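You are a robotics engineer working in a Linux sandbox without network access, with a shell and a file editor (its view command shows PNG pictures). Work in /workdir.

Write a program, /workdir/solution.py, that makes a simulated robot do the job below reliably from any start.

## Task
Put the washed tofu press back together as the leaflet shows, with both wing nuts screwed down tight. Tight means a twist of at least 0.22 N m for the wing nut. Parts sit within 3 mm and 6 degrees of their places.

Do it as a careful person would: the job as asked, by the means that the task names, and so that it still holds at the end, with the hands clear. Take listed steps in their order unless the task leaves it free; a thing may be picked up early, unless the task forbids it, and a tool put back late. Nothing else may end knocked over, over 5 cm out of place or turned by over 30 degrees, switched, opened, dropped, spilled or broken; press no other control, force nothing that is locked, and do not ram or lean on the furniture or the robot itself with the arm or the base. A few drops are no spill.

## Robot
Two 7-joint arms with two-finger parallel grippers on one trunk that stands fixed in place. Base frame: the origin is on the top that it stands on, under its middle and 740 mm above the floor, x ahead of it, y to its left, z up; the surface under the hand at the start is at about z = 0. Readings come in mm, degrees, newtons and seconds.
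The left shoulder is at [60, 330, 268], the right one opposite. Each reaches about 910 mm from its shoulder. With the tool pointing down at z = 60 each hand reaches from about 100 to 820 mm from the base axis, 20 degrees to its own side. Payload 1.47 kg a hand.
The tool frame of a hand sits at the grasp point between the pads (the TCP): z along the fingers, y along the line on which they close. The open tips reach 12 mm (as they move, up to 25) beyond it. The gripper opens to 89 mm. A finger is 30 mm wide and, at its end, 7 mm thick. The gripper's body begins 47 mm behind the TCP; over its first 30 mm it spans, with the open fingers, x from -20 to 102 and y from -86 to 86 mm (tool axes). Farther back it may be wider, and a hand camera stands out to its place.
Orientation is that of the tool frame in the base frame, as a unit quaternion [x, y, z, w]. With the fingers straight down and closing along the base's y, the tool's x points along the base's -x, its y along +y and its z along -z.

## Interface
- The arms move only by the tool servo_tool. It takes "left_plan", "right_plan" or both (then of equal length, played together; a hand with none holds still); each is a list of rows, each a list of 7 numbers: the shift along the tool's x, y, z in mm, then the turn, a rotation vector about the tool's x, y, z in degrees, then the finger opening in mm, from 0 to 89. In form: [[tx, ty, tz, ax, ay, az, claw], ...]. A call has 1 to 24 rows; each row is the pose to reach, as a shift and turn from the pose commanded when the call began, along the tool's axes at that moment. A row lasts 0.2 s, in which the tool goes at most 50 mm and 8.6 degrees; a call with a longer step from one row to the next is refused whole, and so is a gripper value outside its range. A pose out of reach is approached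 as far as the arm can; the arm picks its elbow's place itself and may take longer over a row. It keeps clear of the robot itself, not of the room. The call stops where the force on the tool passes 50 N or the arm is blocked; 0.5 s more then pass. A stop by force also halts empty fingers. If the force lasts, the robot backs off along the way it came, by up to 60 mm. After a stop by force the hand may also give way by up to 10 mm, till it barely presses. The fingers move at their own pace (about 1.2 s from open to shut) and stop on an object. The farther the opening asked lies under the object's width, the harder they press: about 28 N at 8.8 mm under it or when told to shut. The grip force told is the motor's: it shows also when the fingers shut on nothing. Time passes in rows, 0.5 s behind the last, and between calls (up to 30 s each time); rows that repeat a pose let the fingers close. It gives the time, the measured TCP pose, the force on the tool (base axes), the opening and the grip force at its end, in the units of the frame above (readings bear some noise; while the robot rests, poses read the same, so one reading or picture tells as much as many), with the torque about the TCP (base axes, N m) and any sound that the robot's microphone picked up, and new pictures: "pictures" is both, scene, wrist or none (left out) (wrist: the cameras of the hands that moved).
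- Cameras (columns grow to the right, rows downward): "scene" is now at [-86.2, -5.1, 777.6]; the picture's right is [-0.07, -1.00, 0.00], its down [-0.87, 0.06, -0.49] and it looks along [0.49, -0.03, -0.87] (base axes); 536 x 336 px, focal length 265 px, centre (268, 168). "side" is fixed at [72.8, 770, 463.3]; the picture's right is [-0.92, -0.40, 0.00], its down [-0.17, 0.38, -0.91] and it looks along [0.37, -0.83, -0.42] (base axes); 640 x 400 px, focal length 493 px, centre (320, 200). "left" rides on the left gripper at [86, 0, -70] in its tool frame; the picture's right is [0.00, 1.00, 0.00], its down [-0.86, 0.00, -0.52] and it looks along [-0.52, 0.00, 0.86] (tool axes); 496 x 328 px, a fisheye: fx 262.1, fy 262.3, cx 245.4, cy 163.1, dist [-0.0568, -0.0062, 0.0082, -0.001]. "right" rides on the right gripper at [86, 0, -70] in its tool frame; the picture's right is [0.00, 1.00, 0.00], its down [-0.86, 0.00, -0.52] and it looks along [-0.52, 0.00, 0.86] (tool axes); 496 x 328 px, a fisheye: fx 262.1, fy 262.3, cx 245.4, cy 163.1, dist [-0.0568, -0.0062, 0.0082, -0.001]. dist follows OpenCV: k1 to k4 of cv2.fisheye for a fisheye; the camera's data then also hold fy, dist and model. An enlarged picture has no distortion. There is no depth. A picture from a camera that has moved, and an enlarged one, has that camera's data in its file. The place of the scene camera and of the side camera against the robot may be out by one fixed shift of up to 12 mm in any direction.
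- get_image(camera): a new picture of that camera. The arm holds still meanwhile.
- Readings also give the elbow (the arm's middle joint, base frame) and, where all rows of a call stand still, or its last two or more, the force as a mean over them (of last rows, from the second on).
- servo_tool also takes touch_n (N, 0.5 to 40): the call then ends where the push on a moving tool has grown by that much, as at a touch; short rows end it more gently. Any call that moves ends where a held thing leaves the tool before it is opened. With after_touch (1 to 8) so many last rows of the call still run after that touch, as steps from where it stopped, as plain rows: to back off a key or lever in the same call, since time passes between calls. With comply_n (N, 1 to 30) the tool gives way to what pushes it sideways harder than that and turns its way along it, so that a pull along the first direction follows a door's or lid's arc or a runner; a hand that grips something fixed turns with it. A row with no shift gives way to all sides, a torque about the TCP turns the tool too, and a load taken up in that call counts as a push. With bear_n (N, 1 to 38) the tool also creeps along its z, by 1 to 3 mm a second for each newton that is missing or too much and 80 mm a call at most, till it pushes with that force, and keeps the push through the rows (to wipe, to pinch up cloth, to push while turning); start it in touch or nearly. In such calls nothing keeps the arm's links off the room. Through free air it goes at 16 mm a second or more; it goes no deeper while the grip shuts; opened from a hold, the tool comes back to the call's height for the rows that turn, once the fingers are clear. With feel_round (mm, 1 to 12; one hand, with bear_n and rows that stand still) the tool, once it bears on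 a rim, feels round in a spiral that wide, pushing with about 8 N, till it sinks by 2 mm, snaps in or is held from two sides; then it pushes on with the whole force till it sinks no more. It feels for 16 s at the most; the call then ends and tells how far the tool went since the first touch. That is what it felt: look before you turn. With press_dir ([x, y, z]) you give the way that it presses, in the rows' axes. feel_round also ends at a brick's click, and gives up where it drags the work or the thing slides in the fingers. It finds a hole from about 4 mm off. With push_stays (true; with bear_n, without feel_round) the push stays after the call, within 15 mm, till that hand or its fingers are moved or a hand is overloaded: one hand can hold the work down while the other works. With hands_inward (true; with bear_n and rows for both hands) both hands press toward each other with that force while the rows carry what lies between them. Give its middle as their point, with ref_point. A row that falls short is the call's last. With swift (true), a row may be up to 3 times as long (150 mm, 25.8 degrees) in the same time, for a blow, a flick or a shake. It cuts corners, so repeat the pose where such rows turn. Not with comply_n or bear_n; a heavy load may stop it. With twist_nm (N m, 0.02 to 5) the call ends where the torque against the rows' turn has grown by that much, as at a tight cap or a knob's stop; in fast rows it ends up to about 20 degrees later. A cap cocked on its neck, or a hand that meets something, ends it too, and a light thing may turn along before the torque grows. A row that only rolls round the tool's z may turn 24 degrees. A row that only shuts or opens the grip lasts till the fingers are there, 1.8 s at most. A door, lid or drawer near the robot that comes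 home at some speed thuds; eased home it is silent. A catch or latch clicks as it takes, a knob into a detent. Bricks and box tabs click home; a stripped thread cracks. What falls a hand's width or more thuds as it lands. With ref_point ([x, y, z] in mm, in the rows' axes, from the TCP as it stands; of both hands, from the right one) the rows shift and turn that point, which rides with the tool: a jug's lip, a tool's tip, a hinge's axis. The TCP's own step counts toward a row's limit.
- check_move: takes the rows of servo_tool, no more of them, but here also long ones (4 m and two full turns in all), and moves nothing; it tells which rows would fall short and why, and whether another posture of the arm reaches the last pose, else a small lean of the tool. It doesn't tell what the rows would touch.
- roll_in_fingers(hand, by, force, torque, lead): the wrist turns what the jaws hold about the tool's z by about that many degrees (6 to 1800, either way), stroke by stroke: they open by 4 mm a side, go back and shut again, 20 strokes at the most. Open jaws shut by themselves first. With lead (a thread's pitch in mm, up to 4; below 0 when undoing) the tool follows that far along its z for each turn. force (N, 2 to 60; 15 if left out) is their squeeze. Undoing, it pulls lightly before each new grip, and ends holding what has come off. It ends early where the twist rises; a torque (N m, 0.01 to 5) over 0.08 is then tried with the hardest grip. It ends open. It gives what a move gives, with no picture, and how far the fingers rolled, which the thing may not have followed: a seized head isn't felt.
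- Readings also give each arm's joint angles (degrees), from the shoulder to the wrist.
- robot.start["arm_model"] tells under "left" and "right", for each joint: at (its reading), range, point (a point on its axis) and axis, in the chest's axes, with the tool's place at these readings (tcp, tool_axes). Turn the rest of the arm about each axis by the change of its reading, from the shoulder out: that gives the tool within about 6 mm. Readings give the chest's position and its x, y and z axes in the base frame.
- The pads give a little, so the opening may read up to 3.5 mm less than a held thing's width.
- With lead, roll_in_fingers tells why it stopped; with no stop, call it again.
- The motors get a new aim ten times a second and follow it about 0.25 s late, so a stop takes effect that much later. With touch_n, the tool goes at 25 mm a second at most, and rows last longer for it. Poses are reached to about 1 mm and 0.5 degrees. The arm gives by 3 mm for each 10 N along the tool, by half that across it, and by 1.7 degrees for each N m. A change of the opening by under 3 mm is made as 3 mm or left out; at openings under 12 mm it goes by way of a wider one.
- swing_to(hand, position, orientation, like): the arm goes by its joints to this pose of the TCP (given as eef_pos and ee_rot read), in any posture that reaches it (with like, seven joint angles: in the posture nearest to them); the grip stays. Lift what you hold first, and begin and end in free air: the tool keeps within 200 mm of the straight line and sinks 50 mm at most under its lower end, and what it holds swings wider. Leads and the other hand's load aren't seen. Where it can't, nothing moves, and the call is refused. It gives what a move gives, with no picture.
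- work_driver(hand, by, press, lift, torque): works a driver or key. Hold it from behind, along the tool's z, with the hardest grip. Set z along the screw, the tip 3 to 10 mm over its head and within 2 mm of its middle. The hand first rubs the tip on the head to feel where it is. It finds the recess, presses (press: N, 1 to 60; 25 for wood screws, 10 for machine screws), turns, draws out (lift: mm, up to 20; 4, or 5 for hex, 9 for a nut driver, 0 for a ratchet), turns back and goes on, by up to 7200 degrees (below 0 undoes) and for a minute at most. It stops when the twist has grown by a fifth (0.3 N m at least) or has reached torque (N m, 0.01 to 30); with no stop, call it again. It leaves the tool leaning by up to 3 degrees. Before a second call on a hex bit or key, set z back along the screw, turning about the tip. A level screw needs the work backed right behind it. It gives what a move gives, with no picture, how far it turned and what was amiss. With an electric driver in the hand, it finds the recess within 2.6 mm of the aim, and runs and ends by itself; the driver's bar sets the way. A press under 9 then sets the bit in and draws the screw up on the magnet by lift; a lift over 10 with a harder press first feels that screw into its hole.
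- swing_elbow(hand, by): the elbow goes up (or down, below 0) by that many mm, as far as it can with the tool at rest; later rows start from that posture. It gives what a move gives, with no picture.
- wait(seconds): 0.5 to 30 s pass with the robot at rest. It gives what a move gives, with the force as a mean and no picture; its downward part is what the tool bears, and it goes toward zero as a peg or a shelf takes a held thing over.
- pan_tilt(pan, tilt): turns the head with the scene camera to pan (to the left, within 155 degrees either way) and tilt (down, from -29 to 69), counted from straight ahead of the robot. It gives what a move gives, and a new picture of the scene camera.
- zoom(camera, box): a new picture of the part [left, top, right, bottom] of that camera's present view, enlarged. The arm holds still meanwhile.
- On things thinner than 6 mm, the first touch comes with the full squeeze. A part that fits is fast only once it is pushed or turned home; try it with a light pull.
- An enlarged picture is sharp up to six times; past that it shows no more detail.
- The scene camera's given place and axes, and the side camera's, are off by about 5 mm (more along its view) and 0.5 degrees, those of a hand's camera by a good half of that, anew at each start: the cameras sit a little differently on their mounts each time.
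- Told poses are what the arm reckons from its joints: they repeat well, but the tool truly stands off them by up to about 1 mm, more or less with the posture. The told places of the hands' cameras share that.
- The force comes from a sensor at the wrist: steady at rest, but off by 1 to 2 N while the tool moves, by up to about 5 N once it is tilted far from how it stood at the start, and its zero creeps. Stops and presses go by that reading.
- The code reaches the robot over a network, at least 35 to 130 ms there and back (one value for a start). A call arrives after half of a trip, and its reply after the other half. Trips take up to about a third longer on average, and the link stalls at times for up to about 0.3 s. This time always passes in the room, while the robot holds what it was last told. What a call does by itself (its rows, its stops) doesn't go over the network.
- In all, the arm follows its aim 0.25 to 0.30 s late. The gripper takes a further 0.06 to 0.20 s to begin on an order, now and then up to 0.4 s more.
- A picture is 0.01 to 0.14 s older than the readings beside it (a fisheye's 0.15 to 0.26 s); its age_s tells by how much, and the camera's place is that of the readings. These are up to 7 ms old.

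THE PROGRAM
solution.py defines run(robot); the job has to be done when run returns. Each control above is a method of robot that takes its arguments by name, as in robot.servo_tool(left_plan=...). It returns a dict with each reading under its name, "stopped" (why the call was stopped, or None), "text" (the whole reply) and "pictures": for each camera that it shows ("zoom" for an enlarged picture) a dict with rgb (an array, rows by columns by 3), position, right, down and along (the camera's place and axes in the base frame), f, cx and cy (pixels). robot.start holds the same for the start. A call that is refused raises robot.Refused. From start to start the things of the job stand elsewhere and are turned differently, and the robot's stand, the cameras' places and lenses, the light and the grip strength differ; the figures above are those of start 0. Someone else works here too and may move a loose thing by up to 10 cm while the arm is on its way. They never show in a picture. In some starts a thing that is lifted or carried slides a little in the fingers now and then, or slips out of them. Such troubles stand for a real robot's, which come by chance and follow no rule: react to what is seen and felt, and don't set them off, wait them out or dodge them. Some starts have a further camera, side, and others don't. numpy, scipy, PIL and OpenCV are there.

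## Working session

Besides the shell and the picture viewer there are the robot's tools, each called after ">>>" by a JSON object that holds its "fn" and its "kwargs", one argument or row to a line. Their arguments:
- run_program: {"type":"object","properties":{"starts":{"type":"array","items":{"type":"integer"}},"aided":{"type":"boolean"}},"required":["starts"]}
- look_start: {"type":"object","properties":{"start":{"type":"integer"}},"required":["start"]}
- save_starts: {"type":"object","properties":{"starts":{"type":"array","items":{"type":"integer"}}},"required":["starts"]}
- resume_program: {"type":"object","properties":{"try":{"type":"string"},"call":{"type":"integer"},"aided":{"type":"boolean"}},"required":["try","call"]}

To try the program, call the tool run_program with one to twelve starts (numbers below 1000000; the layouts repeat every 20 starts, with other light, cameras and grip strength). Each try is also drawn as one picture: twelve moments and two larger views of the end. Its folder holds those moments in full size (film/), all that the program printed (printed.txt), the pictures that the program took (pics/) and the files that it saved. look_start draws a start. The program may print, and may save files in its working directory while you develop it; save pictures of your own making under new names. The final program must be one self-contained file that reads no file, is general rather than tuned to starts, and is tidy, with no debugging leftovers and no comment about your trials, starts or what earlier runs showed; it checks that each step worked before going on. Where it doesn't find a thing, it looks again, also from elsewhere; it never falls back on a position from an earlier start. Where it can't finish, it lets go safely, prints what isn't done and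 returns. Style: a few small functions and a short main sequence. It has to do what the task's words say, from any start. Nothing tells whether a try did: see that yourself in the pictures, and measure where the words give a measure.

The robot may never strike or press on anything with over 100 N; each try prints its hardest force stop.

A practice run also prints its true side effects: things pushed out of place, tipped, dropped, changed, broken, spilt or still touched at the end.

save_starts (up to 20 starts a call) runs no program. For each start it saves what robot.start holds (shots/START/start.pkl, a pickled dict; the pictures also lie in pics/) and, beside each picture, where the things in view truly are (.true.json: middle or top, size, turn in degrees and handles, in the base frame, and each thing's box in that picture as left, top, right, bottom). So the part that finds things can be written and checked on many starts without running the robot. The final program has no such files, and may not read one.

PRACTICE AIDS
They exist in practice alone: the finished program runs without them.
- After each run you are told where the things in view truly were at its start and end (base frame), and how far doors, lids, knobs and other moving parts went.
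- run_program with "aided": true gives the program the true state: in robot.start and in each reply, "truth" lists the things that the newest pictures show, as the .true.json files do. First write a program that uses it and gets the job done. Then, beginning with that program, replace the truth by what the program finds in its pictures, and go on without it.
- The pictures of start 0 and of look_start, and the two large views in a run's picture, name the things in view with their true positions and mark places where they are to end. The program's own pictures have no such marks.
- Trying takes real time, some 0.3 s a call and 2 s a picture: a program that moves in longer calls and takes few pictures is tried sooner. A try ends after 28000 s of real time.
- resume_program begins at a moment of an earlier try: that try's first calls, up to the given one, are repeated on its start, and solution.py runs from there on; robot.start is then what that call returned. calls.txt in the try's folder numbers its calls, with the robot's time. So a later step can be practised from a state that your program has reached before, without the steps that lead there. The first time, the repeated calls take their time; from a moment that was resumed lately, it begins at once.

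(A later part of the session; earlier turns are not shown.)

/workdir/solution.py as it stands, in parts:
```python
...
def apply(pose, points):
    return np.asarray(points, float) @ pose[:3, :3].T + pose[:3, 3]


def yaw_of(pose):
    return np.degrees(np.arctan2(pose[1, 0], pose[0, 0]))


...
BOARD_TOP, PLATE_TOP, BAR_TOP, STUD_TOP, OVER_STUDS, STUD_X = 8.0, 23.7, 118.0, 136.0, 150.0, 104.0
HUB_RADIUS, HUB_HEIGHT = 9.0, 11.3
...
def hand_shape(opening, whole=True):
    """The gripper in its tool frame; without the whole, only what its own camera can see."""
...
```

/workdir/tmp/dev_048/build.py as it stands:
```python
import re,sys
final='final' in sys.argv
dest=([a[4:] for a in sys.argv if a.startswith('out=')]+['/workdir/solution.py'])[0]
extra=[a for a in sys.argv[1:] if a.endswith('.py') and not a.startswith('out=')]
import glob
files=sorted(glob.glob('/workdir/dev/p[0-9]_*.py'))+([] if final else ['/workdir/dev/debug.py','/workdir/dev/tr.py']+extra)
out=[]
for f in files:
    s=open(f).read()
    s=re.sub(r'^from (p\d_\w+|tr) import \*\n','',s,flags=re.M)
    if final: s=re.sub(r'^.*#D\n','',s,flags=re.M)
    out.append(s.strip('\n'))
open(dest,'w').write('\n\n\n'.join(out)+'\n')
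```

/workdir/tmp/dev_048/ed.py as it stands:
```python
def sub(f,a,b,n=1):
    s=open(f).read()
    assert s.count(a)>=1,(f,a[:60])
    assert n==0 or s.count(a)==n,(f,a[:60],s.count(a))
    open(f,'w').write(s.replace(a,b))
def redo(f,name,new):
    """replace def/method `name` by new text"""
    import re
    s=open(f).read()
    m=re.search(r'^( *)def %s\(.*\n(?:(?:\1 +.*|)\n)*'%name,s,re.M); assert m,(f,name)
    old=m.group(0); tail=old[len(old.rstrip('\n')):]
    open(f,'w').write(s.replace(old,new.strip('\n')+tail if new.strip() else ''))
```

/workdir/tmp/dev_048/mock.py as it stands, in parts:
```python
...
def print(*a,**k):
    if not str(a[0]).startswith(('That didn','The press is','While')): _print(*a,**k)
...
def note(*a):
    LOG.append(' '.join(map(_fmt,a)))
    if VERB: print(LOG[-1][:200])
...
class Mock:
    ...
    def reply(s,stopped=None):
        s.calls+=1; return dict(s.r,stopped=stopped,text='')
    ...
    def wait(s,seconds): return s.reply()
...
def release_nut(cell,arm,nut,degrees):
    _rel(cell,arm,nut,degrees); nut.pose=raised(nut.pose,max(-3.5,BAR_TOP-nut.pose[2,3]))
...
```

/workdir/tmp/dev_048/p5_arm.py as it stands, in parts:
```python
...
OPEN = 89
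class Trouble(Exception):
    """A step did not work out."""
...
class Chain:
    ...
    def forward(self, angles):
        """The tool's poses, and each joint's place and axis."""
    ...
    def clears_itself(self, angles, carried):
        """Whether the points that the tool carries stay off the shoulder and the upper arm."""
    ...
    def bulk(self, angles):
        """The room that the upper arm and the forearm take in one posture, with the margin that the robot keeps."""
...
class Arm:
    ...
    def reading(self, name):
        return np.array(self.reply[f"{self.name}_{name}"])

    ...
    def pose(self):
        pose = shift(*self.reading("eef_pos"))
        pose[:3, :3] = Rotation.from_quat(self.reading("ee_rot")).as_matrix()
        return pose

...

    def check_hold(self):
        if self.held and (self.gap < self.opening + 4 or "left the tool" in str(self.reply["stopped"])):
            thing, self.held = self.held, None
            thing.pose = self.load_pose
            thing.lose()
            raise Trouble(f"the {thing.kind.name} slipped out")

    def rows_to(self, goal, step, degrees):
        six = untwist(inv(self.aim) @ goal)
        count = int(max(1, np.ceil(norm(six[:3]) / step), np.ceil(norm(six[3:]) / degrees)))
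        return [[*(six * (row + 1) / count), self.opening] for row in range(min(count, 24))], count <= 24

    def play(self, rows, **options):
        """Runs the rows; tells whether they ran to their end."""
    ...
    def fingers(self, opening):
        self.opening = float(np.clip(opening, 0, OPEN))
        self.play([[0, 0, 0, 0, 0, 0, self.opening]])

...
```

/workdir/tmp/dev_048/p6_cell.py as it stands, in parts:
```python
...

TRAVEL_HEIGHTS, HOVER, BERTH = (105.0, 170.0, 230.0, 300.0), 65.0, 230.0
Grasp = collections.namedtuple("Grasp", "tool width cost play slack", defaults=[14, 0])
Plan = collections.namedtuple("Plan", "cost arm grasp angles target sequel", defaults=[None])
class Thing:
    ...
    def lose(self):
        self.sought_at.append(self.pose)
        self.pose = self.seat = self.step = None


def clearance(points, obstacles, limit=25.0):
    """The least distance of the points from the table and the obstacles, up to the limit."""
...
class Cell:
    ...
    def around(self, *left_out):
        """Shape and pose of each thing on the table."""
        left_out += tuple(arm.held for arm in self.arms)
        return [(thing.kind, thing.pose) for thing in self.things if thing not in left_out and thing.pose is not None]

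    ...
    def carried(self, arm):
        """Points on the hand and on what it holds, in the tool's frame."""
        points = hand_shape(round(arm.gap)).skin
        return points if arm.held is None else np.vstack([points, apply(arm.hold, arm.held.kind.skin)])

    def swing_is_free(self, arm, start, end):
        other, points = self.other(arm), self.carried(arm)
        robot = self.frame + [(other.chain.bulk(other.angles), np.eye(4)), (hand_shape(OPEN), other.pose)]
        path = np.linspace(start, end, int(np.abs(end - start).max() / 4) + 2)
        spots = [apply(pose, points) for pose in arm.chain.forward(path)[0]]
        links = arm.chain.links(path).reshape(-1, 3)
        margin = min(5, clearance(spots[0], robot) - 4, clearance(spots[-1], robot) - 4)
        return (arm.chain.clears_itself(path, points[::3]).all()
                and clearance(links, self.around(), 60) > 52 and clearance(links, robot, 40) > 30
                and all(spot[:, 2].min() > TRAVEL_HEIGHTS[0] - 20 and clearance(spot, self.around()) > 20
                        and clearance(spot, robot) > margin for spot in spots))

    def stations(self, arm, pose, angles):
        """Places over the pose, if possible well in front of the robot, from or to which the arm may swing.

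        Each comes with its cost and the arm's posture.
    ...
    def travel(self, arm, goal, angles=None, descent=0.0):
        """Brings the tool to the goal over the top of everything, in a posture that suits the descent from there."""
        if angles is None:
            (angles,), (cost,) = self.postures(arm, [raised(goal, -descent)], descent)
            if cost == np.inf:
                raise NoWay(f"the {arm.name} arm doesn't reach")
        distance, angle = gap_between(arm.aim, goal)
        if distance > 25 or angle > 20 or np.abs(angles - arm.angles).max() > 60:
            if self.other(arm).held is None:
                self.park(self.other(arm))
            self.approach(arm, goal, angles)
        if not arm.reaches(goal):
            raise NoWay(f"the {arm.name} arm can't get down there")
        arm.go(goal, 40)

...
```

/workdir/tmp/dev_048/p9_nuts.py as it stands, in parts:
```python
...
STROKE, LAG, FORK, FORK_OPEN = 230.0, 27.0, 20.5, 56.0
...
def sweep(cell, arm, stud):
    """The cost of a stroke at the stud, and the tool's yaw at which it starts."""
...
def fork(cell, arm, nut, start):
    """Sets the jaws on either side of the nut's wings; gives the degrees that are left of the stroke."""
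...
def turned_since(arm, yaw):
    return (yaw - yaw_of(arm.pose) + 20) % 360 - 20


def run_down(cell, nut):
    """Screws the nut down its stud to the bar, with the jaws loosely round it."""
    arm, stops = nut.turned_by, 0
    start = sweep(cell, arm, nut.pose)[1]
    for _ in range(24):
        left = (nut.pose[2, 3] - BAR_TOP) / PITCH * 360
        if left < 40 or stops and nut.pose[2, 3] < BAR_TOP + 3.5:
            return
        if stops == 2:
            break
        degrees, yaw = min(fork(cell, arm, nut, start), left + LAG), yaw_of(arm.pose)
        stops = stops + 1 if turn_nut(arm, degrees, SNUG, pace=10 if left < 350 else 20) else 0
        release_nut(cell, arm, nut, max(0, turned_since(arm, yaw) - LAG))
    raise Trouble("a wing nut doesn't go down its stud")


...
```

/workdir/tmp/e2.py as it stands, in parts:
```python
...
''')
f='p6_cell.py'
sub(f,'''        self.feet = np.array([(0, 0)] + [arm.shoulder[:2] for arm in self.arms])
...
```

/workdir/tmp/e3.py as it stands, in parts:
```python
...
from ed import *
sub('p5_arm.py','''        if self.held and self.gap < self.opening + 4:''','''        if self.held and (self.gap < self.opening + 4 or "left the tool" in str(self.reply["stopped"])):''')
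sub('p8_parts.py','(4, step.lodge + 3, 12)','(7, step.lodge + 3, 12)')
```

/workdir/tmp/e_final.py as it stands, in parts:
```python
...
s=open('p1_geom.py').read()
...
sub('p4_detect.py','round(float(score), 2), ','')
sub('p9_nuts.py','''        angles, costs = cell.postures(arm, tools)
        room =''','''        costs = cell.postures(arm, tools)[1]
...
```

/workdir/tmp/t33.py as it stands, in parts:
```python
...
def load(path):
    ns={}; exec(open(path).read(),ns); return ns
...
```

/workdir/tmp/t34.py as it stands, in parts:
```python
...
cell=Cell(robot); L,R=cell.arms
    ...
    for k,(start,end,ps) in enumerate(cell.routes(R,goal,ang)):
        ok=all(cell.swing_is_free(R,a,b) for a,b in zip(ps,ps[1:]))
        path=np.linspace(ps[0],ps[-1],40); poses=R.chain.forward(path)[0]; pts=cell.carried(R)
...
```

View /workdir/tmp/m.png

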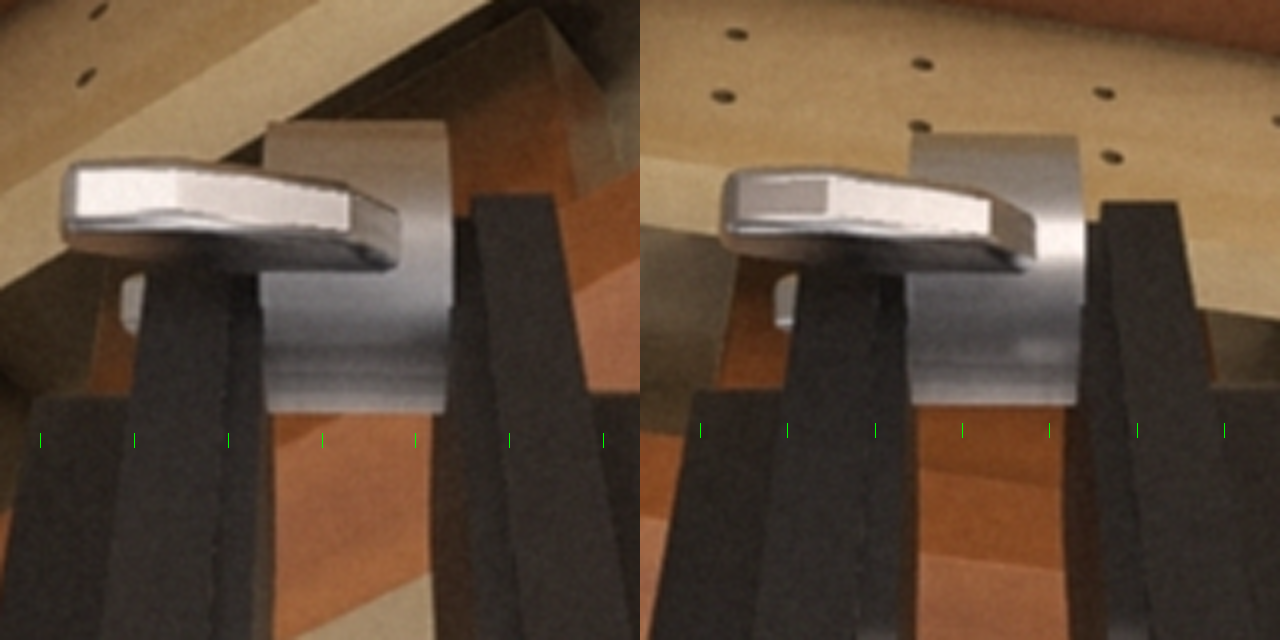

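```bash
cd /workdir/dev; sed -n '/^class Arm/,/def check_hold/p' p5_arm.py; sed -n 1,22p p5_arm.py; python3 - <<'EOF'
from ed import *
redo('p5_arm.py','check_hold','''
    def check_hold(self):
        """A thing that has only turned in the fingers is still held: they go on pressing on it."""
        if not self.held or self.gap >= self.opening + 4 and "left the tool" not in str(self.reply["stopped"]):
            return
        felt = self.robot.wait(seconds=1)
        note("felt hold", self.opening, felt[f"{self.name}_finger_gap"], felt[f"{self.name}_finger_force"])  #D
        if felt[f"{self.name}_finger_gap"] < self.opening + 1 or felt[f"{self.name}_finger_force"] < 8:
            thing, self.held = self.held, None
            thing.pose = self.load_pose
            thing.lose()
            raise Trouble(f"the {thing.kind.name} slipped out")
''')
redo('p6_cell.py','swing_is_free','''
    def swing_is_free(self, arm, start, end):
        """Whether hand and arm meet nothing on the way by the joints, even if the tool sags between its ends."""
        other, points, things = self.other(arm), self.carried(arm), self.around()
        robot = self.frame + [(other.chain.bulk(other.angles), np.eye(4)), (hand_shape(OPEN), other.pose)]
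        path = np.linspace(start, end, int(np.abs(end - start).max() / 4) + 2)
        spots = [apply(pose, points) for pose in arm.chain.forward(path)[0]]
        sags = np.minimum(SAG, 2 * np.abs(path[:, None] - [start, end])[..., :6].max(2).min(1))
        links = arm.chain.links(path).reshape(-1, 3)
        margin = min(5, clearance(spots[0], robot) - 4, clearance(spots[-1], robot) - 4)
        return (arm.chain.clears_itself(path, points[::3]).all()
                and clearance(links, things, 60) > 52 and clearance(links, robot, 40) > 30
                and all(spot[:, 2].min() > TRAVEL_HEIGHTS[0] - 20 and clearance(spot - (0, 0, sag), things) > 20
                        and clearance(spot, robot) > margin for spot, sag in zip(spots, sags)))
''')
sub('p6_cell.py','TRAVEL_HEIGHTS, HOVER, BERTH = (105.0, 170.0, 230.0, 300.0), 65.0, 230.0\n','TRAVEL_HEIGHTS, HOVER, BERTH, SAG = (105.0, 170.0, 230.0, 300.0), 65.0, 230.0, 50.0\nPATIENCE = 8000.0\n')
sub('p6_cell.py','''in a posture that suits the descent from there."""
''','''in a posture that suits the descent from there."""
        if arm.reply["t"] > PATIENCE:
            raise TimeoutError("the job takes too long")
''')
sub('p9_nuts.py','''def run_down(cell, nut):''','''def change_hands(cell, nut):
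    """Leaves the nut to the other arm, if that can turn it."""
    other = cell.other(nut.turned_by)
    if sweep(cell, other, nut.pose)[0] < np.inf:
        nut.turned_by = other


def run_down(cell, nut):''')
sub('p9_nuts.py','''    raise Trouble("a wing nut doesn't go down its stud")''','''    change_hands(cell, nut)
    raise Trouble("a wing nut doesn't go down its stud")''')
redo('p9_nuts.py','tighten','''
def wrench(arm, degrees, torque):
    """Turns the gripped nut in small steps; tells whether it took the torque twice in a row, or far more once."""
    yaw, idle, taken = yaw_of(arm.pose), arm.reading("wrist_torque")[2], [0.0]
    arm.fingers(2 * HUB_RADIUS - 10)
    for _ in range(120):
        turned = turned_since(arm, yaw)
        step = 4 if turned < 14 else 3 if turned > 35 and taken[-1] < max(0.12, torque - 0.1) else 1
        if turned >= degrees or sum(np.array(taken) > 0.2) == 45 or not arm.play([[0, 0, 0, 0, 0, step, arm.opening]] * 3):
            break
        taken.append(arm.reading("wrist_torque")[2] - idle)
        if min(taken[-2:]) >= torque or taken[-1] > torque + 0.12:
            note("steps", idle, turned_since(arm, yaw), arm.angles, np.array(taken[4:]))  #D
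            return True
    note("steps in vain", idle, turned_since(arm, yaw), arm.angles, np.array(taken[4:]))  #D
    return False


def tighten(cell, nut, torque):
    """Grips the nut hard and turns it, stroke by stroke, until it takes the torque down on the bar."""
    arm = nut.turned_by
    start = sweep(cell, arm, nut.pose)[1]
    for _ in range(8):
        degrees, yaw = fork(cell, arm, nut, start), yaw_of(arm.pose)
        tight = wrench(arm, degrees, torque)
        release_nut(cell, arm, nut, max(0, turned_since(arm, yaw) - LAG + 4))
        if tight and nut.pose[2, 3] < BAR_TOP + 3.5:
            return
    change_hands(cell, nut)
    raise Trouble("a wing nut doesn't get tight")
''')
EOF
python3 build.py final; cd ..; awk 'length>130' solution.py | wc -l; grep -n '"t"\|finger_gap\|finger_force' dev/mock.py solution.py; python3 -c "
import pickle; s=pickle.load(open('shots/11/start.pkl','rb')); print({k:s[k] for k in s if 'finger' in k or k=='t'})"; python3 tmp/t34.py | tail -6
```

```text
class Arm:
    """One arm with its gripper and its camera."""

    def __init__(self, robot, name):
        self.robot, self.name, self.reply = robot, name, robot.start
        chest = shift(*robot.start["chest position"])
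        chest[:3, :3] = np.array(robot.start["chest axes"]).T
        self.chain = Chain(robot.start["arm_model"][name], chest)
        self.shoulder = self.chain.points[0]
        self.side, self.feet = np.sign(self.shoulder[1]), self.shoulder[:2] * [(0, 0), (1, 1), (1, -1)]
        self.rest_pose = pointing_down(self.shoulder[0] - 60, self.shoulder[1] + 400 * self.side, 240, 60 * self.side)
        self.lens = robot.start["pictures"][name]
        self.aim, self.opening = self.pose, OPEN
        self.correction, self.bias, self.blockers = np.eye(4), np.eye(4), []
        self.held, self.hold, self.width = None, None, None
        self.refused = []

    def reading(self, name):
        return np.array(self.reply[f"{self.name}_{name}"])

    @property
    def pose(self):
        pose = shift(*self.reading("eef_pos"))
        pose[:3, :3] = Rotation.from_quat(self.reading("ee_rot")).as_matrix()
        return pose

    @property
    def angles(self):
        return self.reading("joint angles")

    @property
    def gap(self):
        return float(self.reading("finger_gap"))

    @property
    def load_pose(self):
        return self.pose @ self.bias @ self.hold

    def shun(self, pose):
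        """Notes a pose of the tool that didn't work, so that others are preferred."""
        self.refused.append(pose)

    def check_hold(self):
from p4_detect import *
# ---------------------------------------------------------------- the arms

MOUNT = shift(86.2, 0, -70.5) @ turn("y", -31.1) @ turn("z", 90)
OPEN = 89


class Trouble(Exception):
    """A step did not work out."""


class Moved(Trouble):
    """The base is no longer where the step was aimed."""


class NoWay(Trouble):
    """The arm can't go where it should."""


def pointing_down(x, y, z, yaw, lean=0.0):
    """A tool pose with the camera on the side of the yaw."""
    return upright(x, y, z, yaw) @ turn("x", 180) @ turn("y", lean)
0
dev/mock.py:44:        if out: s.set(h,*out[-1][:2]); s.r[h+'_finger_gap']=max(out[-1][2],arm.width if arm.held else 0)
solution.py:850:        return float(self.reading("finger_gap"))
solution.py:865:        if felt[f"{self.name}_finger_gap"] < self.opening + 1 or felt[f"{self.name}_finger_force"] < 8:
solution.py:1211:        if arm.reply["t"] > PATIENCE:
{'t': 0.0, 'left_finger_gap': 88.8, 'left_finger_force': 0.1, 'right_finger_gap': 88.8, 'right_finger_force': 0.0}
   False 2 [  -0. -730.  242.] [199. 147. 117.] hand clearance -8 at [304.  94. 121.] links 133
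   False 2 [  -0. -730.  240.] [199. 147. 182.] hand clearance 36 at [414.  -6. 186.] links 188
   False 2 [  -0. -730.  242.] [199. 147. 182.] hand clearance 36 at [414.  -6. 186.] links 189
   False 2 [  -0. -730.  312.] [199. 147. 117.] hand clearance -3 at [307.  95. 126.] links 135
   True 2 [  -0. -730.  240.] [199. 147. 242.] hand clearance 76 at [454. -65. 236.] links 200
   path [[0, -730, 240], [124, -739, 240], [249, -709, 239], [361, -640, 238], [450, -539, 237], [504, -412, 236], [517, -271, 235], [486, -131, 236], [412, -4, 237], [301, 96, 239]]
```

```bash
cd /workdir; ls; ls dev tmp | head -100; wc solution.py; cat dev/runmock.sh
```

```text
dev
log.txt
pics
runs
shots
solution.py
start0
tmp
dev:
build.py
dbg.py
debug.py
ed.py
ev.sh
lg.sh
meas.py
mock.py
mont.py
old_task.py
p1_geom.py
p2_shapes.py
p3_fit.py
p4_detect.py
p5_arm.py
p6_cell.py
p7_look.py
p8_parts.py
p9_nuts.py
parm.py
pk.py
res.py
runmock.sh
scene.py
sumlog.sh
t1.py
t10.py
t11.py
t12.py
t13.py
t14.py
t15.py
t16.py
t17.py
t18.py
t19.py
t2.py
t20.py
t3.py
t4.py
t5.py
t6.py
t7.py
t8.py
t9.py
tr.py
x0.py
x1.py
x10.py
x2.py
x3.py
x4.py
x5.py
x6.py
x7.py
x8.py
x9.py

tmp:
a.png
b.png
bar.pkl
base.pkl
c.png
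cand.py
chk047.py
dev_018
dev_022
dev_028
dev_030
dev_032
dev_033
dev_034
dev_041
dev_047
dev_048
e1.py
e2.py
e3.py
e_final.py
final.py
final_034.py
final_041.py
final_047.py
final_048.py
floor.pkl
lid.pkl
log.txt
long.pkl
m.png
m1.png
m1.txt
m2.png
m2.txt
m3.png
m4.png
m5.png
maps.png
mk_0.txt
  2348  14091 114478 solution.py
export OMP_NUM_THREADS=1 OPENBLAS_NUM_THREADS=1
cd /workdir/dev; rm -f /workdir/tmp/mk_*.txt /workdir/tmp/mock_sol*.py
echo "$@" | tr ' ' '\n' | xargs -P2 -I{} sh -c 'python3 ${MOCK:-mock.py} {} > /workdir/tmp/mk_{}.txt 2>&1'
for n in "$@"; do cat /workdir/tmp/mk_$n.txt; done
```

```bash
cd /workdir; sed -n 1,420p solution.py
```

```text
"""Puts the tofu press together: floor, long walls, short walls, lid, cross bar, and both wing nuts screwed tight.

Things are found by fitting their edges to the cameras' pictures. Each part is lined up over its seat by what the
hand's camera shows, lowered by touch and looked at once more; the nuts are tightened by the wrist's torque.
"""

import collections
import contextlib
import functools
import itertools

import cv2
import numpy as np
from scipy.optimize import least_squares
from scipy.spatial import ConvexHull
from scipy.spatial.transform import Rotation

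# ---------------------------------------------------------------- poses (4 x 4 matrices, mm and degrees)

inv = np.linalg.inv
norm = np.linalg.norm


def shift(x=0.0, y=0.0, z=0.0):
    pose = np.eye(4)
    pose[:3, 3] = x, y, z
    return pose


def twist(six):
    """The pose for a shift and a rotation vector."""
    pose = shift(*six[:3])
    pose[:3, :3] = cv2.Rodrigues(np.radians(np.array(six[3:], float)))[0]
    return pose


def untwist(pose):
    return np.r_[pose[:3, 3], Rotation.from_matrix(pose[:3, :3]).as_rotvec(degrees=True)]


def turn(axis, degrees):
    return twist([0, 0, 0] + [degrees * (axis == name) for name in "xyz"])


def upright(x, y, z, yaw):
    return shift(x, y, z) @ turn("z", yaw)


def raised(pose, height):
    return shift(z=height) @ pose


def apply(pose, points):
    return np.asarray(points, float) @ pose[:3, :3].T + pose[:3, 3]


def yaw_of(pose):
    return np.degrees(np.arctan2(pose[1, 0], pose[0, 0]))


def tilt_of(pose):
    return np.degrees(np.arccos(np.clip(pose[2, 2], -1, 1)))


def gap_between(a, b):
    """Distance and angle between two poses."""
    six = untwist(inv(a) @ b)
    return norm(six[:3]), norm(six[3:])


def unit(vectors):
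    return vectors / np.maximum(norm(vectors, axis=-1, keepdims=True), 1e-9)


# ---------------------------------------------------------------- shapes

def circle(centre, radius, count=24, plane=(0, 1)):
    angles = np.arange(count) * 2 * np.pi / count
    points = np.tile(np.array(centre, float), (count, 1))
    points[:, plane[0]] += radius * np.cos(angles)
    points[:, plane[1]] += radius * np.sin(angles)
    return points


def rectangle(x, y, z, half_x, half_y):
    return [(x + a * half_x, y + b * half_y, z) for a, b in ((-1, -1), (1, -1), (1, 1), (-1, 1))]


def box_corners(xs, ys, zs):
    return np.array(list(itertools.product(xs, ys, zs)), float)


class Shape:
    """A thing's visible edges, sampled as points with directions, and its convex solids."""

    def __init__(self, spacing=2.0):
        self.spacing = spacing
        self.points, self.ways, self.rods, self.solids = np.zeros((0, 3)), np.zeros((0, 3)), [], []
        self.hulls = []

    def edge(self, a, b):
        a, b = np.array(a, float), np.array(b, float)
        count = max(1, int(round(norm(b - a) / self.spacing)))
        steps = (np.arange(count)[:, None] + 0.5) / count
        self.points = np.vstack([self.points, a + steps * (b - a)])
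        self.ways = np.vstack([self.ways, np.tile(unit(b - a), (count, 1))])

    def loop(self, corners):
        for a, b in zip(corners, np.roll(corners, -1, 0)):
            self.edge(a, b)

    def solid(self, corners):
        self.hulls.append(ConvexHull(np.array(corners, float)))
        self.solids.append(np.unique(self.hulls[-1].equations.round(5), axis=0))

    def include(self, shape, pose):
        self.points = np.vstack([self.points, apply(pose, shape.points)])
        self.ways = np.vstack([self.ways, shape.ways @ pose[:3, :3].T])
        for hull in shape.hulls:
            self.solid(apply(pose, hull.points))

    def corners(self):
        return np.vstack([hull.points for hull in self.hulls])

    def middle(self):
        return (self.corners.min(0) + self.corners.max(0)) / 2

    def extent(self):
        return np.ptp(self.corners, axis=0) / 2

    def skin(self):
        """Points all over the surface, the closer together the nearer they are to the origin."""
        points = []
        for hull in self.hulls:
            for triangle in hull.points[hull.simplices]:
                count = int(norm(triangle - np.roll(triangle, 1, 0), axis=1).max() / 4) + 1
                a, b = np.nonzero(np.add.outer(np.arange(count + 1), np.arange(count + 1)) <= count)
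                points.append(np.stack([a, b, count - a - b], 1) / count @ triangle)
        points = np.vstack(points)
        cell = 4.0 * 2 ** np.digitize(norm(points, axis=1), (60, 130))[:, None]
        kept = np.unique(np.c_[points // cell, cell], axis=0, return_index=True)[1]
        return np.vstack([self.corners, points[kept]])

    def block(self, half_x, half_y, low, high):
        foot, top = rectangle(0, 0, low, half_x, half_y), rectangle(0, 0, high, half_x, half_y)
        self.loop(foot)
        self.loop(top)
        for a, b in zip(foot, top):
            self.edge(a, b)
        self.solid(foot + top)

    def rod(self, x, radius, low, high):
        """An upright cylinder, whose outline depends on the view."""
        self.rods.append((x, radius, low, high))
        self.solid(np.vstack([circle((x, 0, z), radius, 12) for z in (low, high)]))

    def edges_from(self, eye):
        points, ways = [self.points], [self.ways]
        for x, radius, low, high in self.rods:
            to_eye = eye[:2] - (x, 0)
            spread = np.arccos(min(1.0, radius / max(norm(to_eye), 1e-6)))
            heights = np.arange(low + self.spacing / 2, high, self.spacing)
            for angle in np.arctan2(to_eye[1], to_eye[0]) + np.array([-spread, spread]):
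                line = np.tile([x + radius * np.cos(angle), radius * np.sin(angle), 0], (len(heights), 1))
                line[:, 2] = heights
                points.append(line)
                ways.append(np.tile([0, 0, 1.0], (len(heights), 1)))
        return np.vstack(points), np.vstack(ways)

    def hides(self, eye, points, margin):
        """Which points lie behind a solid, grown by the margin, as seen from the eye."""
        hidden = np.zeros(len(points), bool)
        for planes in self.solids:
            start = planes[:, :3] @ eye + planes[:, 3] - margin
            rate = (points - eye) @ planes[:, :3].T
            cross = -start / np.where(np.abs(rate) < 1e-9, 1e-9, rate)
            enter = np.where(rate <= -1e-9, cross, 0).max(1)
            leave = np.where(rate > -1e-9, cross, 1).min(1)
            hidden |= np.maximum(enter, 0) < np.minimum(leave, 1)
        return hidden

    def distance(self, points):
        """A lower bound of each point's distance from the shape; below zero inside it."""
        return np.min([(planes[:, :3] @ points.T + planes[:, 3:]).max(0) for planes in self.solids], axis=0)


# ---------------------------------------------------------------- the press, its surroundings and the hand
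# Each part has its origin in the middle of its underside and its length along x.

BOARD_TOP, PLATE_TOP, BAR_TOP, STUD_TOP, OVER_STUDS, STUD_X = 8.0, 23.7, 118.0, 136.0, 150.0, 104.0
HUB_RADIUS, HUB_HEIGHT = 9.0, 11.3
WING = [(9, 3.2), (15.9, 6.2), (21.3, 15.4), (20.4, 21.0), (15.3, 22.1), (7.65, 12.8)]
SIDES = (-1, 1)
SURE, LIKELY = 0.68, 0.55
STUD_AXES = box_corners((-STUD_X, STUD_X), [0], np.linspace(30, STUD_TOP, 12))


class Kind(Shape):
    """A shape with a name, the poses in which it looks the same, the ways it can lie, and faces to take it by."""

    def __init__(self, name, spacing=2.0, least_merit=SURE):
        super().__init__(spacing)
        self.name, self.twins, self.pinches = name, [np.eye(4), turn("z", 180)], []
        self.rests, self.least_merit = [np.eye(4)], least_merit

    def grounded(self, attitude):
        """The pose in that attitude with the middle over the origin and the lowest corner at its level."""
        x, y, _ = apply(attitude, self.middle)
        return shift(-x, -y, -apply(attitude, self.corners)[:, 2].min()) @ attitude

    def settled(self, pose):
        """The pose tipped into the nearest of the ways in which the thing can lie."""
        up = max((pose[:3, :3] @ (rest @ twin)[2, :3] for rest in self.rests for twin in self.twins), key=lambda way: way[2])
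        righting = unit(np.cross(up, (0, 0, 1))) * np.degrees(np.arccos(min(1, up[2])))
        return (shift(*apply(pose, self.middle)[:2], apply(pose, self.corners)[:, 2].min())
                @ self.grounded(twist([0, 0, 0, *righting]) @ pose))

    def twofold(self, attitude):
        """Whether the thing looks the same after half a turn on the table."""
        return any((attitude @ twin @ inv(attitude))[2, 2] > 0.99 for twin in self.twins[1:])

    def leanings(self):
        """Ways in which it can lie against other things."""
        tilts = [("x", 22), ("x", 45), ("x", 68), ("y", 18), ("y", 38)]
        return [self.grounded(turn(axis, side * angle) @ rest) for rest in self.rests for axis, angle in tilts
                for side in ((1,) if self.twofold(rest) else SIDES) if angle < 60 or len(self.rests) == 1]

    def allow_rest(self, attitude):
        self.rests.append(self.grounded(attitude))

    def allow_flip(self, height):
        self.twins += [twin @ shift(z=height) @ turn("x", 180) for twin in self.twins]

    def pinch(self, frame, width, half_x, half_z, dislike=0):
        """Two faces that lie the width apart along the frame's y."""
        self.pinches.append((frame, width, half_x, half_z, dislike))


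def make_base():
    base = Kind("base")
    base.block(124.7, 64.8, 0, PLATE_TOP)
    for side in SIDES:
        base.loop(rectangle(0, side * 37, PLATE_TOP, 95.7, 6.65))
        base.rod(side * STUD_X, 4, PLATE_TOP + 8, STUD_TOP - 1)
        base.loop(circle((side * STUD_X, 0, STUD_TOP), 3.2, 12))
        base.solid(np.vstack([circle((side * STUD_X, 0, z), 8, 6) for z in (PLATE_TOP, PLATE_TOP + 6)]))
        base.rod(side * 50, 4.1, PLATE_TOP + 1, PLATE_TOP + 8)
        base.loop(circle((side * 50, 0, PLATE_TOP + 7.7), 4.1, 12))
    return base


def make_floor():
    floor = Kind("slotted floor")
    floor.block(69, 29, 0, 12)
    for z in (0, 12):
        for side in SIDES:
            floor.loop(circle((side * 50, 0, z), 4.6, 16))
        for x in range(-30, 31, 15):
            floor.loop(rectangle(x, 0, z, 1.4, 20.8))
    floor.allow_flip(12)
    floor.pinch(shift(z=6), 58, 69, 6)
    return floor


def make_wall(name, half, height, notch, holes, notches_up):
    """notch is its inner side, its outer side and its depth; the mouth is bevelled."""
    wall = Kind(name)
    inner, outer, depth = notch
    mouth, root, back, bevel = (height, height - depth, 0, height - 2) if notches_up else (0, depth, height, 2)
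    outline = [(inner - 2, mouth), (inner, bevel), (inner, root), (outer, root), (outer, bevel), (outer + 2, mouth),
               (half, mouth), (half, back)]
    outline += [(-x, z) for x, z in outline[::-1]]
    for y in (-6, 6):
        wall.loop([(x, y, z) for x, z in outline])
        for (x, z), side in itertools.product(holes, SIDES):
            wall.loop(circle((side * x, y, z), 1.95, 8, (0, 2)))
    for x, z in outline:
        wall.edge((x, -6, z), (x, 6, z))
    ear = [(outer, back)] + outline[4:8]
    for piece in ([(x, z) for x in (-half, half) for z in (back, root)], ear, [(-x, z) for x, z in ear],
                  [(side * x, z) for side in SIDES for x, z in [(inner, back)] + outline[:2]]):
        wall.solid([(x, y, z) for x, z in piece for y in (-6, 6)])
    wall.allow_rest(turn("x", 90))
    wall.pinch(shift(z=height / 2), 12, inner - 2 if notches_up else half, height / 2)
    wall.pinch(shift(z=height / 2) @ turn("x", 90), height, inner - 2 if notches_up else half, 6)
    return wall


def make_lid():
    lid = Kind("lid")
    lid.block(69, 30, 0, 12)
    lid.block(39.3, 9.55, 12, 65.5)
    lid.allow_rest(turn("x", 110.5))
    lid.pinch(shift(z=39), 20, 38, 27)
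    lid.pinch(shift(z=39) @ turn("z", 90), 80, 10, 27, 4)
    return lid


def make_bar():
    bar = Kind("cross bar")
    bar.block(122, 14, 0, 16)
    for side, z in itertools.product(SIDES, (0, 16)):
        bar.loop(circle((side * STUD_X, 0, z), 5, 16))
    bar.allow_flip(16)
    bar.allow_rest(turn("x", 90))
    bar.pinch(shift(z=8), 28, 122, 8)
    bar.pinch(shift(z=8) @ turn("x", 90), 16, 122, 14, 2)
    return bar


def make_nut():
    nut = Kind("wing nut", 0.8)
    nut.rod(0, HUB_RADIUS, 0, HUB_HEIGHT)
    for z in (0, HUB_HEIGHT):
        nut.loop(circle((0, 0, z), HUB_RADIUS, 48))
        nut.loop(circle((0, 0, z), 4.4, 32))
    for side in SIDES:
        faces = [[(side * x, y, z) for x, z in WING] for y in (-1.4, 1.4)]
        for face in faces:
            for a, b in zip(face, face[1:]):
                nut.edge(a, b)
        nut.solid(faces[0] + faces[1])
    for tilt, roll in ((90, -18), (90, 18), (126, 0)):
        nut.allow_rest(turn("x", tilt) @ turn("z", roll))
    return nut


def make_stud_tip():
    tip = Shape(0.5)
    tip.loop(circle((0, 0, 0), 3.2, 40))
    tip.solid(np.vstack([circle((0, 0, 0), 3.2, 40), circle((0, 0, -0.8), 4, 40)]))
    return tip


def make_board(name, studs):
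    """A drying board with its cleats, rails and pins, each given as x, y, half length and half width."""
    board = Kind(name, 4.0)
    board.block(135, 142.5, 0, BOARD_TOP)
    for x, y, half_x, half_y in studs:
        board.loop(rectangle(x, y, 17, half_x, half_y))
        board.solid(box_corners((x - half_x, x + half_x), (y - half_y, y + half_y), (8, 18)))
    board.twins = [np.eye(4)]
    return board


def make_leaflet():
    """The leaflet leans back from its lower edge, which runs along y."""
    leaflet = Kind("leaflet", 6.0)
    face = [(0, -210, 2), (0, 210, 2), (153, 210, 267), (153, -210, 267)]
    leaflet.loop(face)
    leaflet.solid(face + rectangle(96, 0, 0, 97, 210))
    leaflet.twins = [np.eye(4)]
    return leaflet


BASE, FLOOR, LID, BAR, NUT, LEAFLET = make_base(), make_floor(), make_lid(), make_bar(), make_nut(), make_leaflet()
LONG_WALL = make_wall("long wall", 95, 60, (69.7, 82.3, 30), [(x, z) for x in (15, 45) for z in (24, 42)], True)
SHORT_WALL = make_wall("short wall", 56, 55, (30.65, 43.4, 25.9), [(14, 19.3), (14, 37.4)], False)
FIRST_BOARD = make_board("first board", [(x, y + d, 6, 3) for x in (-60, 60) for y in (15, 95) for d in (-9.5, 9.5)]
                         + [(-85, -85, 4, 20), (5, -85, 4, 20), (90, -85, 3, 3)])
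SECOND_BOARD = make_board("second board", [(x + d, y, 3, 6) for x in (-95, -30) for y in (-83, -47) for d in (-9.5, 9.5)]
                          + [(-70, 112, 4, 14), (70, 112, 4, 14), (70, -70, 3, 3)])
STUD_TIP = make_stud_tip()
BOARDS, PARTS = (FIRST_BOARD, SECOND_BOARD), (FLOOR, LONG_WALL, SHORT_WALL, LID, BAR, NUT)


def finger_reach(opening):
    """How far the finger tips stand beyond the TCP."""
    return np.sqrt(55 ** 2 - (opening / 2 - 9.035) ** 2) - 30.04


@functools.lru_cache(None)
def hand_shape(opening, whole=True):
    """The gripper in its tool frame; without the whole, only what its own camera can see."""
    hand, half, tip = Shape(), opening / 2, finger_reach(opening)
    for side in SIDES:
        for levels in (((0, 7), (12, 7)), ((12, 9), (22, 13), (38, 13)), ((38, 20), (70, 42), (95, 44))):
            hand.solid(np.vstack([box_corners((-15, 15), (side * half, side * (half + thick)), [tip - back])
                                  for back, thick in levels]))
    hand.solid(rectangle(0, 0, -47, 24, 50) + rectangle(0, 0, -85, 36, 55) + rectangle(0, 0, -150, 41, 51))
    if whole:
        hand.solid(box_corners((-61, -30), (-20, 20), (-128, -77)))
        hand.solid(np.vstack([box_corners((70, 113), (-17, 17), (-105, -62)), box_corners([35], (-17, 17), (-150, -115))]))
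        hand.solid(np.vstack([circle((0, 0, z), radius, 12) for z, radius in ((-150, 45), (-170, 60), (-260, 50))]))
    return hand


# ---------------------------------------------------------------- pictures and edge fitting

class View:
    """A picture without distortion, with the pose of its camera."""

    def __init__(self, picture, correction=np.eye(4), blockers=()):
        told = shift(*picture["position"])
        axes = np.array([picture["right"], picture["down"], picture["along"]]).T
        told[:3, :3] = Rotation.from_matrix(axes).as_matrix()
        self.told, self.pose = told, told @ correction
        self.f, self.centre = picture["f"], np.array([picture["cx"], picture["cy"]]) - 0.5
        self.rgb = picture["rgb"].astype(np.float32)
        self.smooth = cv2.GaussianBlur(self.rgb, (0, 0), 0.7)
        self.blockers = list(blockers)
        self.shown = np.ones(self.rgb.shape[:2], bool)

    def project(self, points):
        local = apply(inv(self.pose), points)
        return local[..., :2] / np.maximum(local[..., 2:], 1.0) * self.f + self.centre

    def contains(self, pixels, border=3):
        inner = np.clip(pixels, border, np.array(self.shown.shape[::-1]) - 1 - border)
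        return (inner == pixels).all(-1) & self.shown[inner[..., 1].astype(int), inner[..., 0].astype(int)]

    def sample(self, pixels):
        pixels = pixels.astype(np.float32)
        return cv2.remap(self.smooth, pixels[..., 0], pixels[..., 1], cv2.INTER_CUBIC,
                         borderMode=cv2.BORDER_REPLICATE)
```

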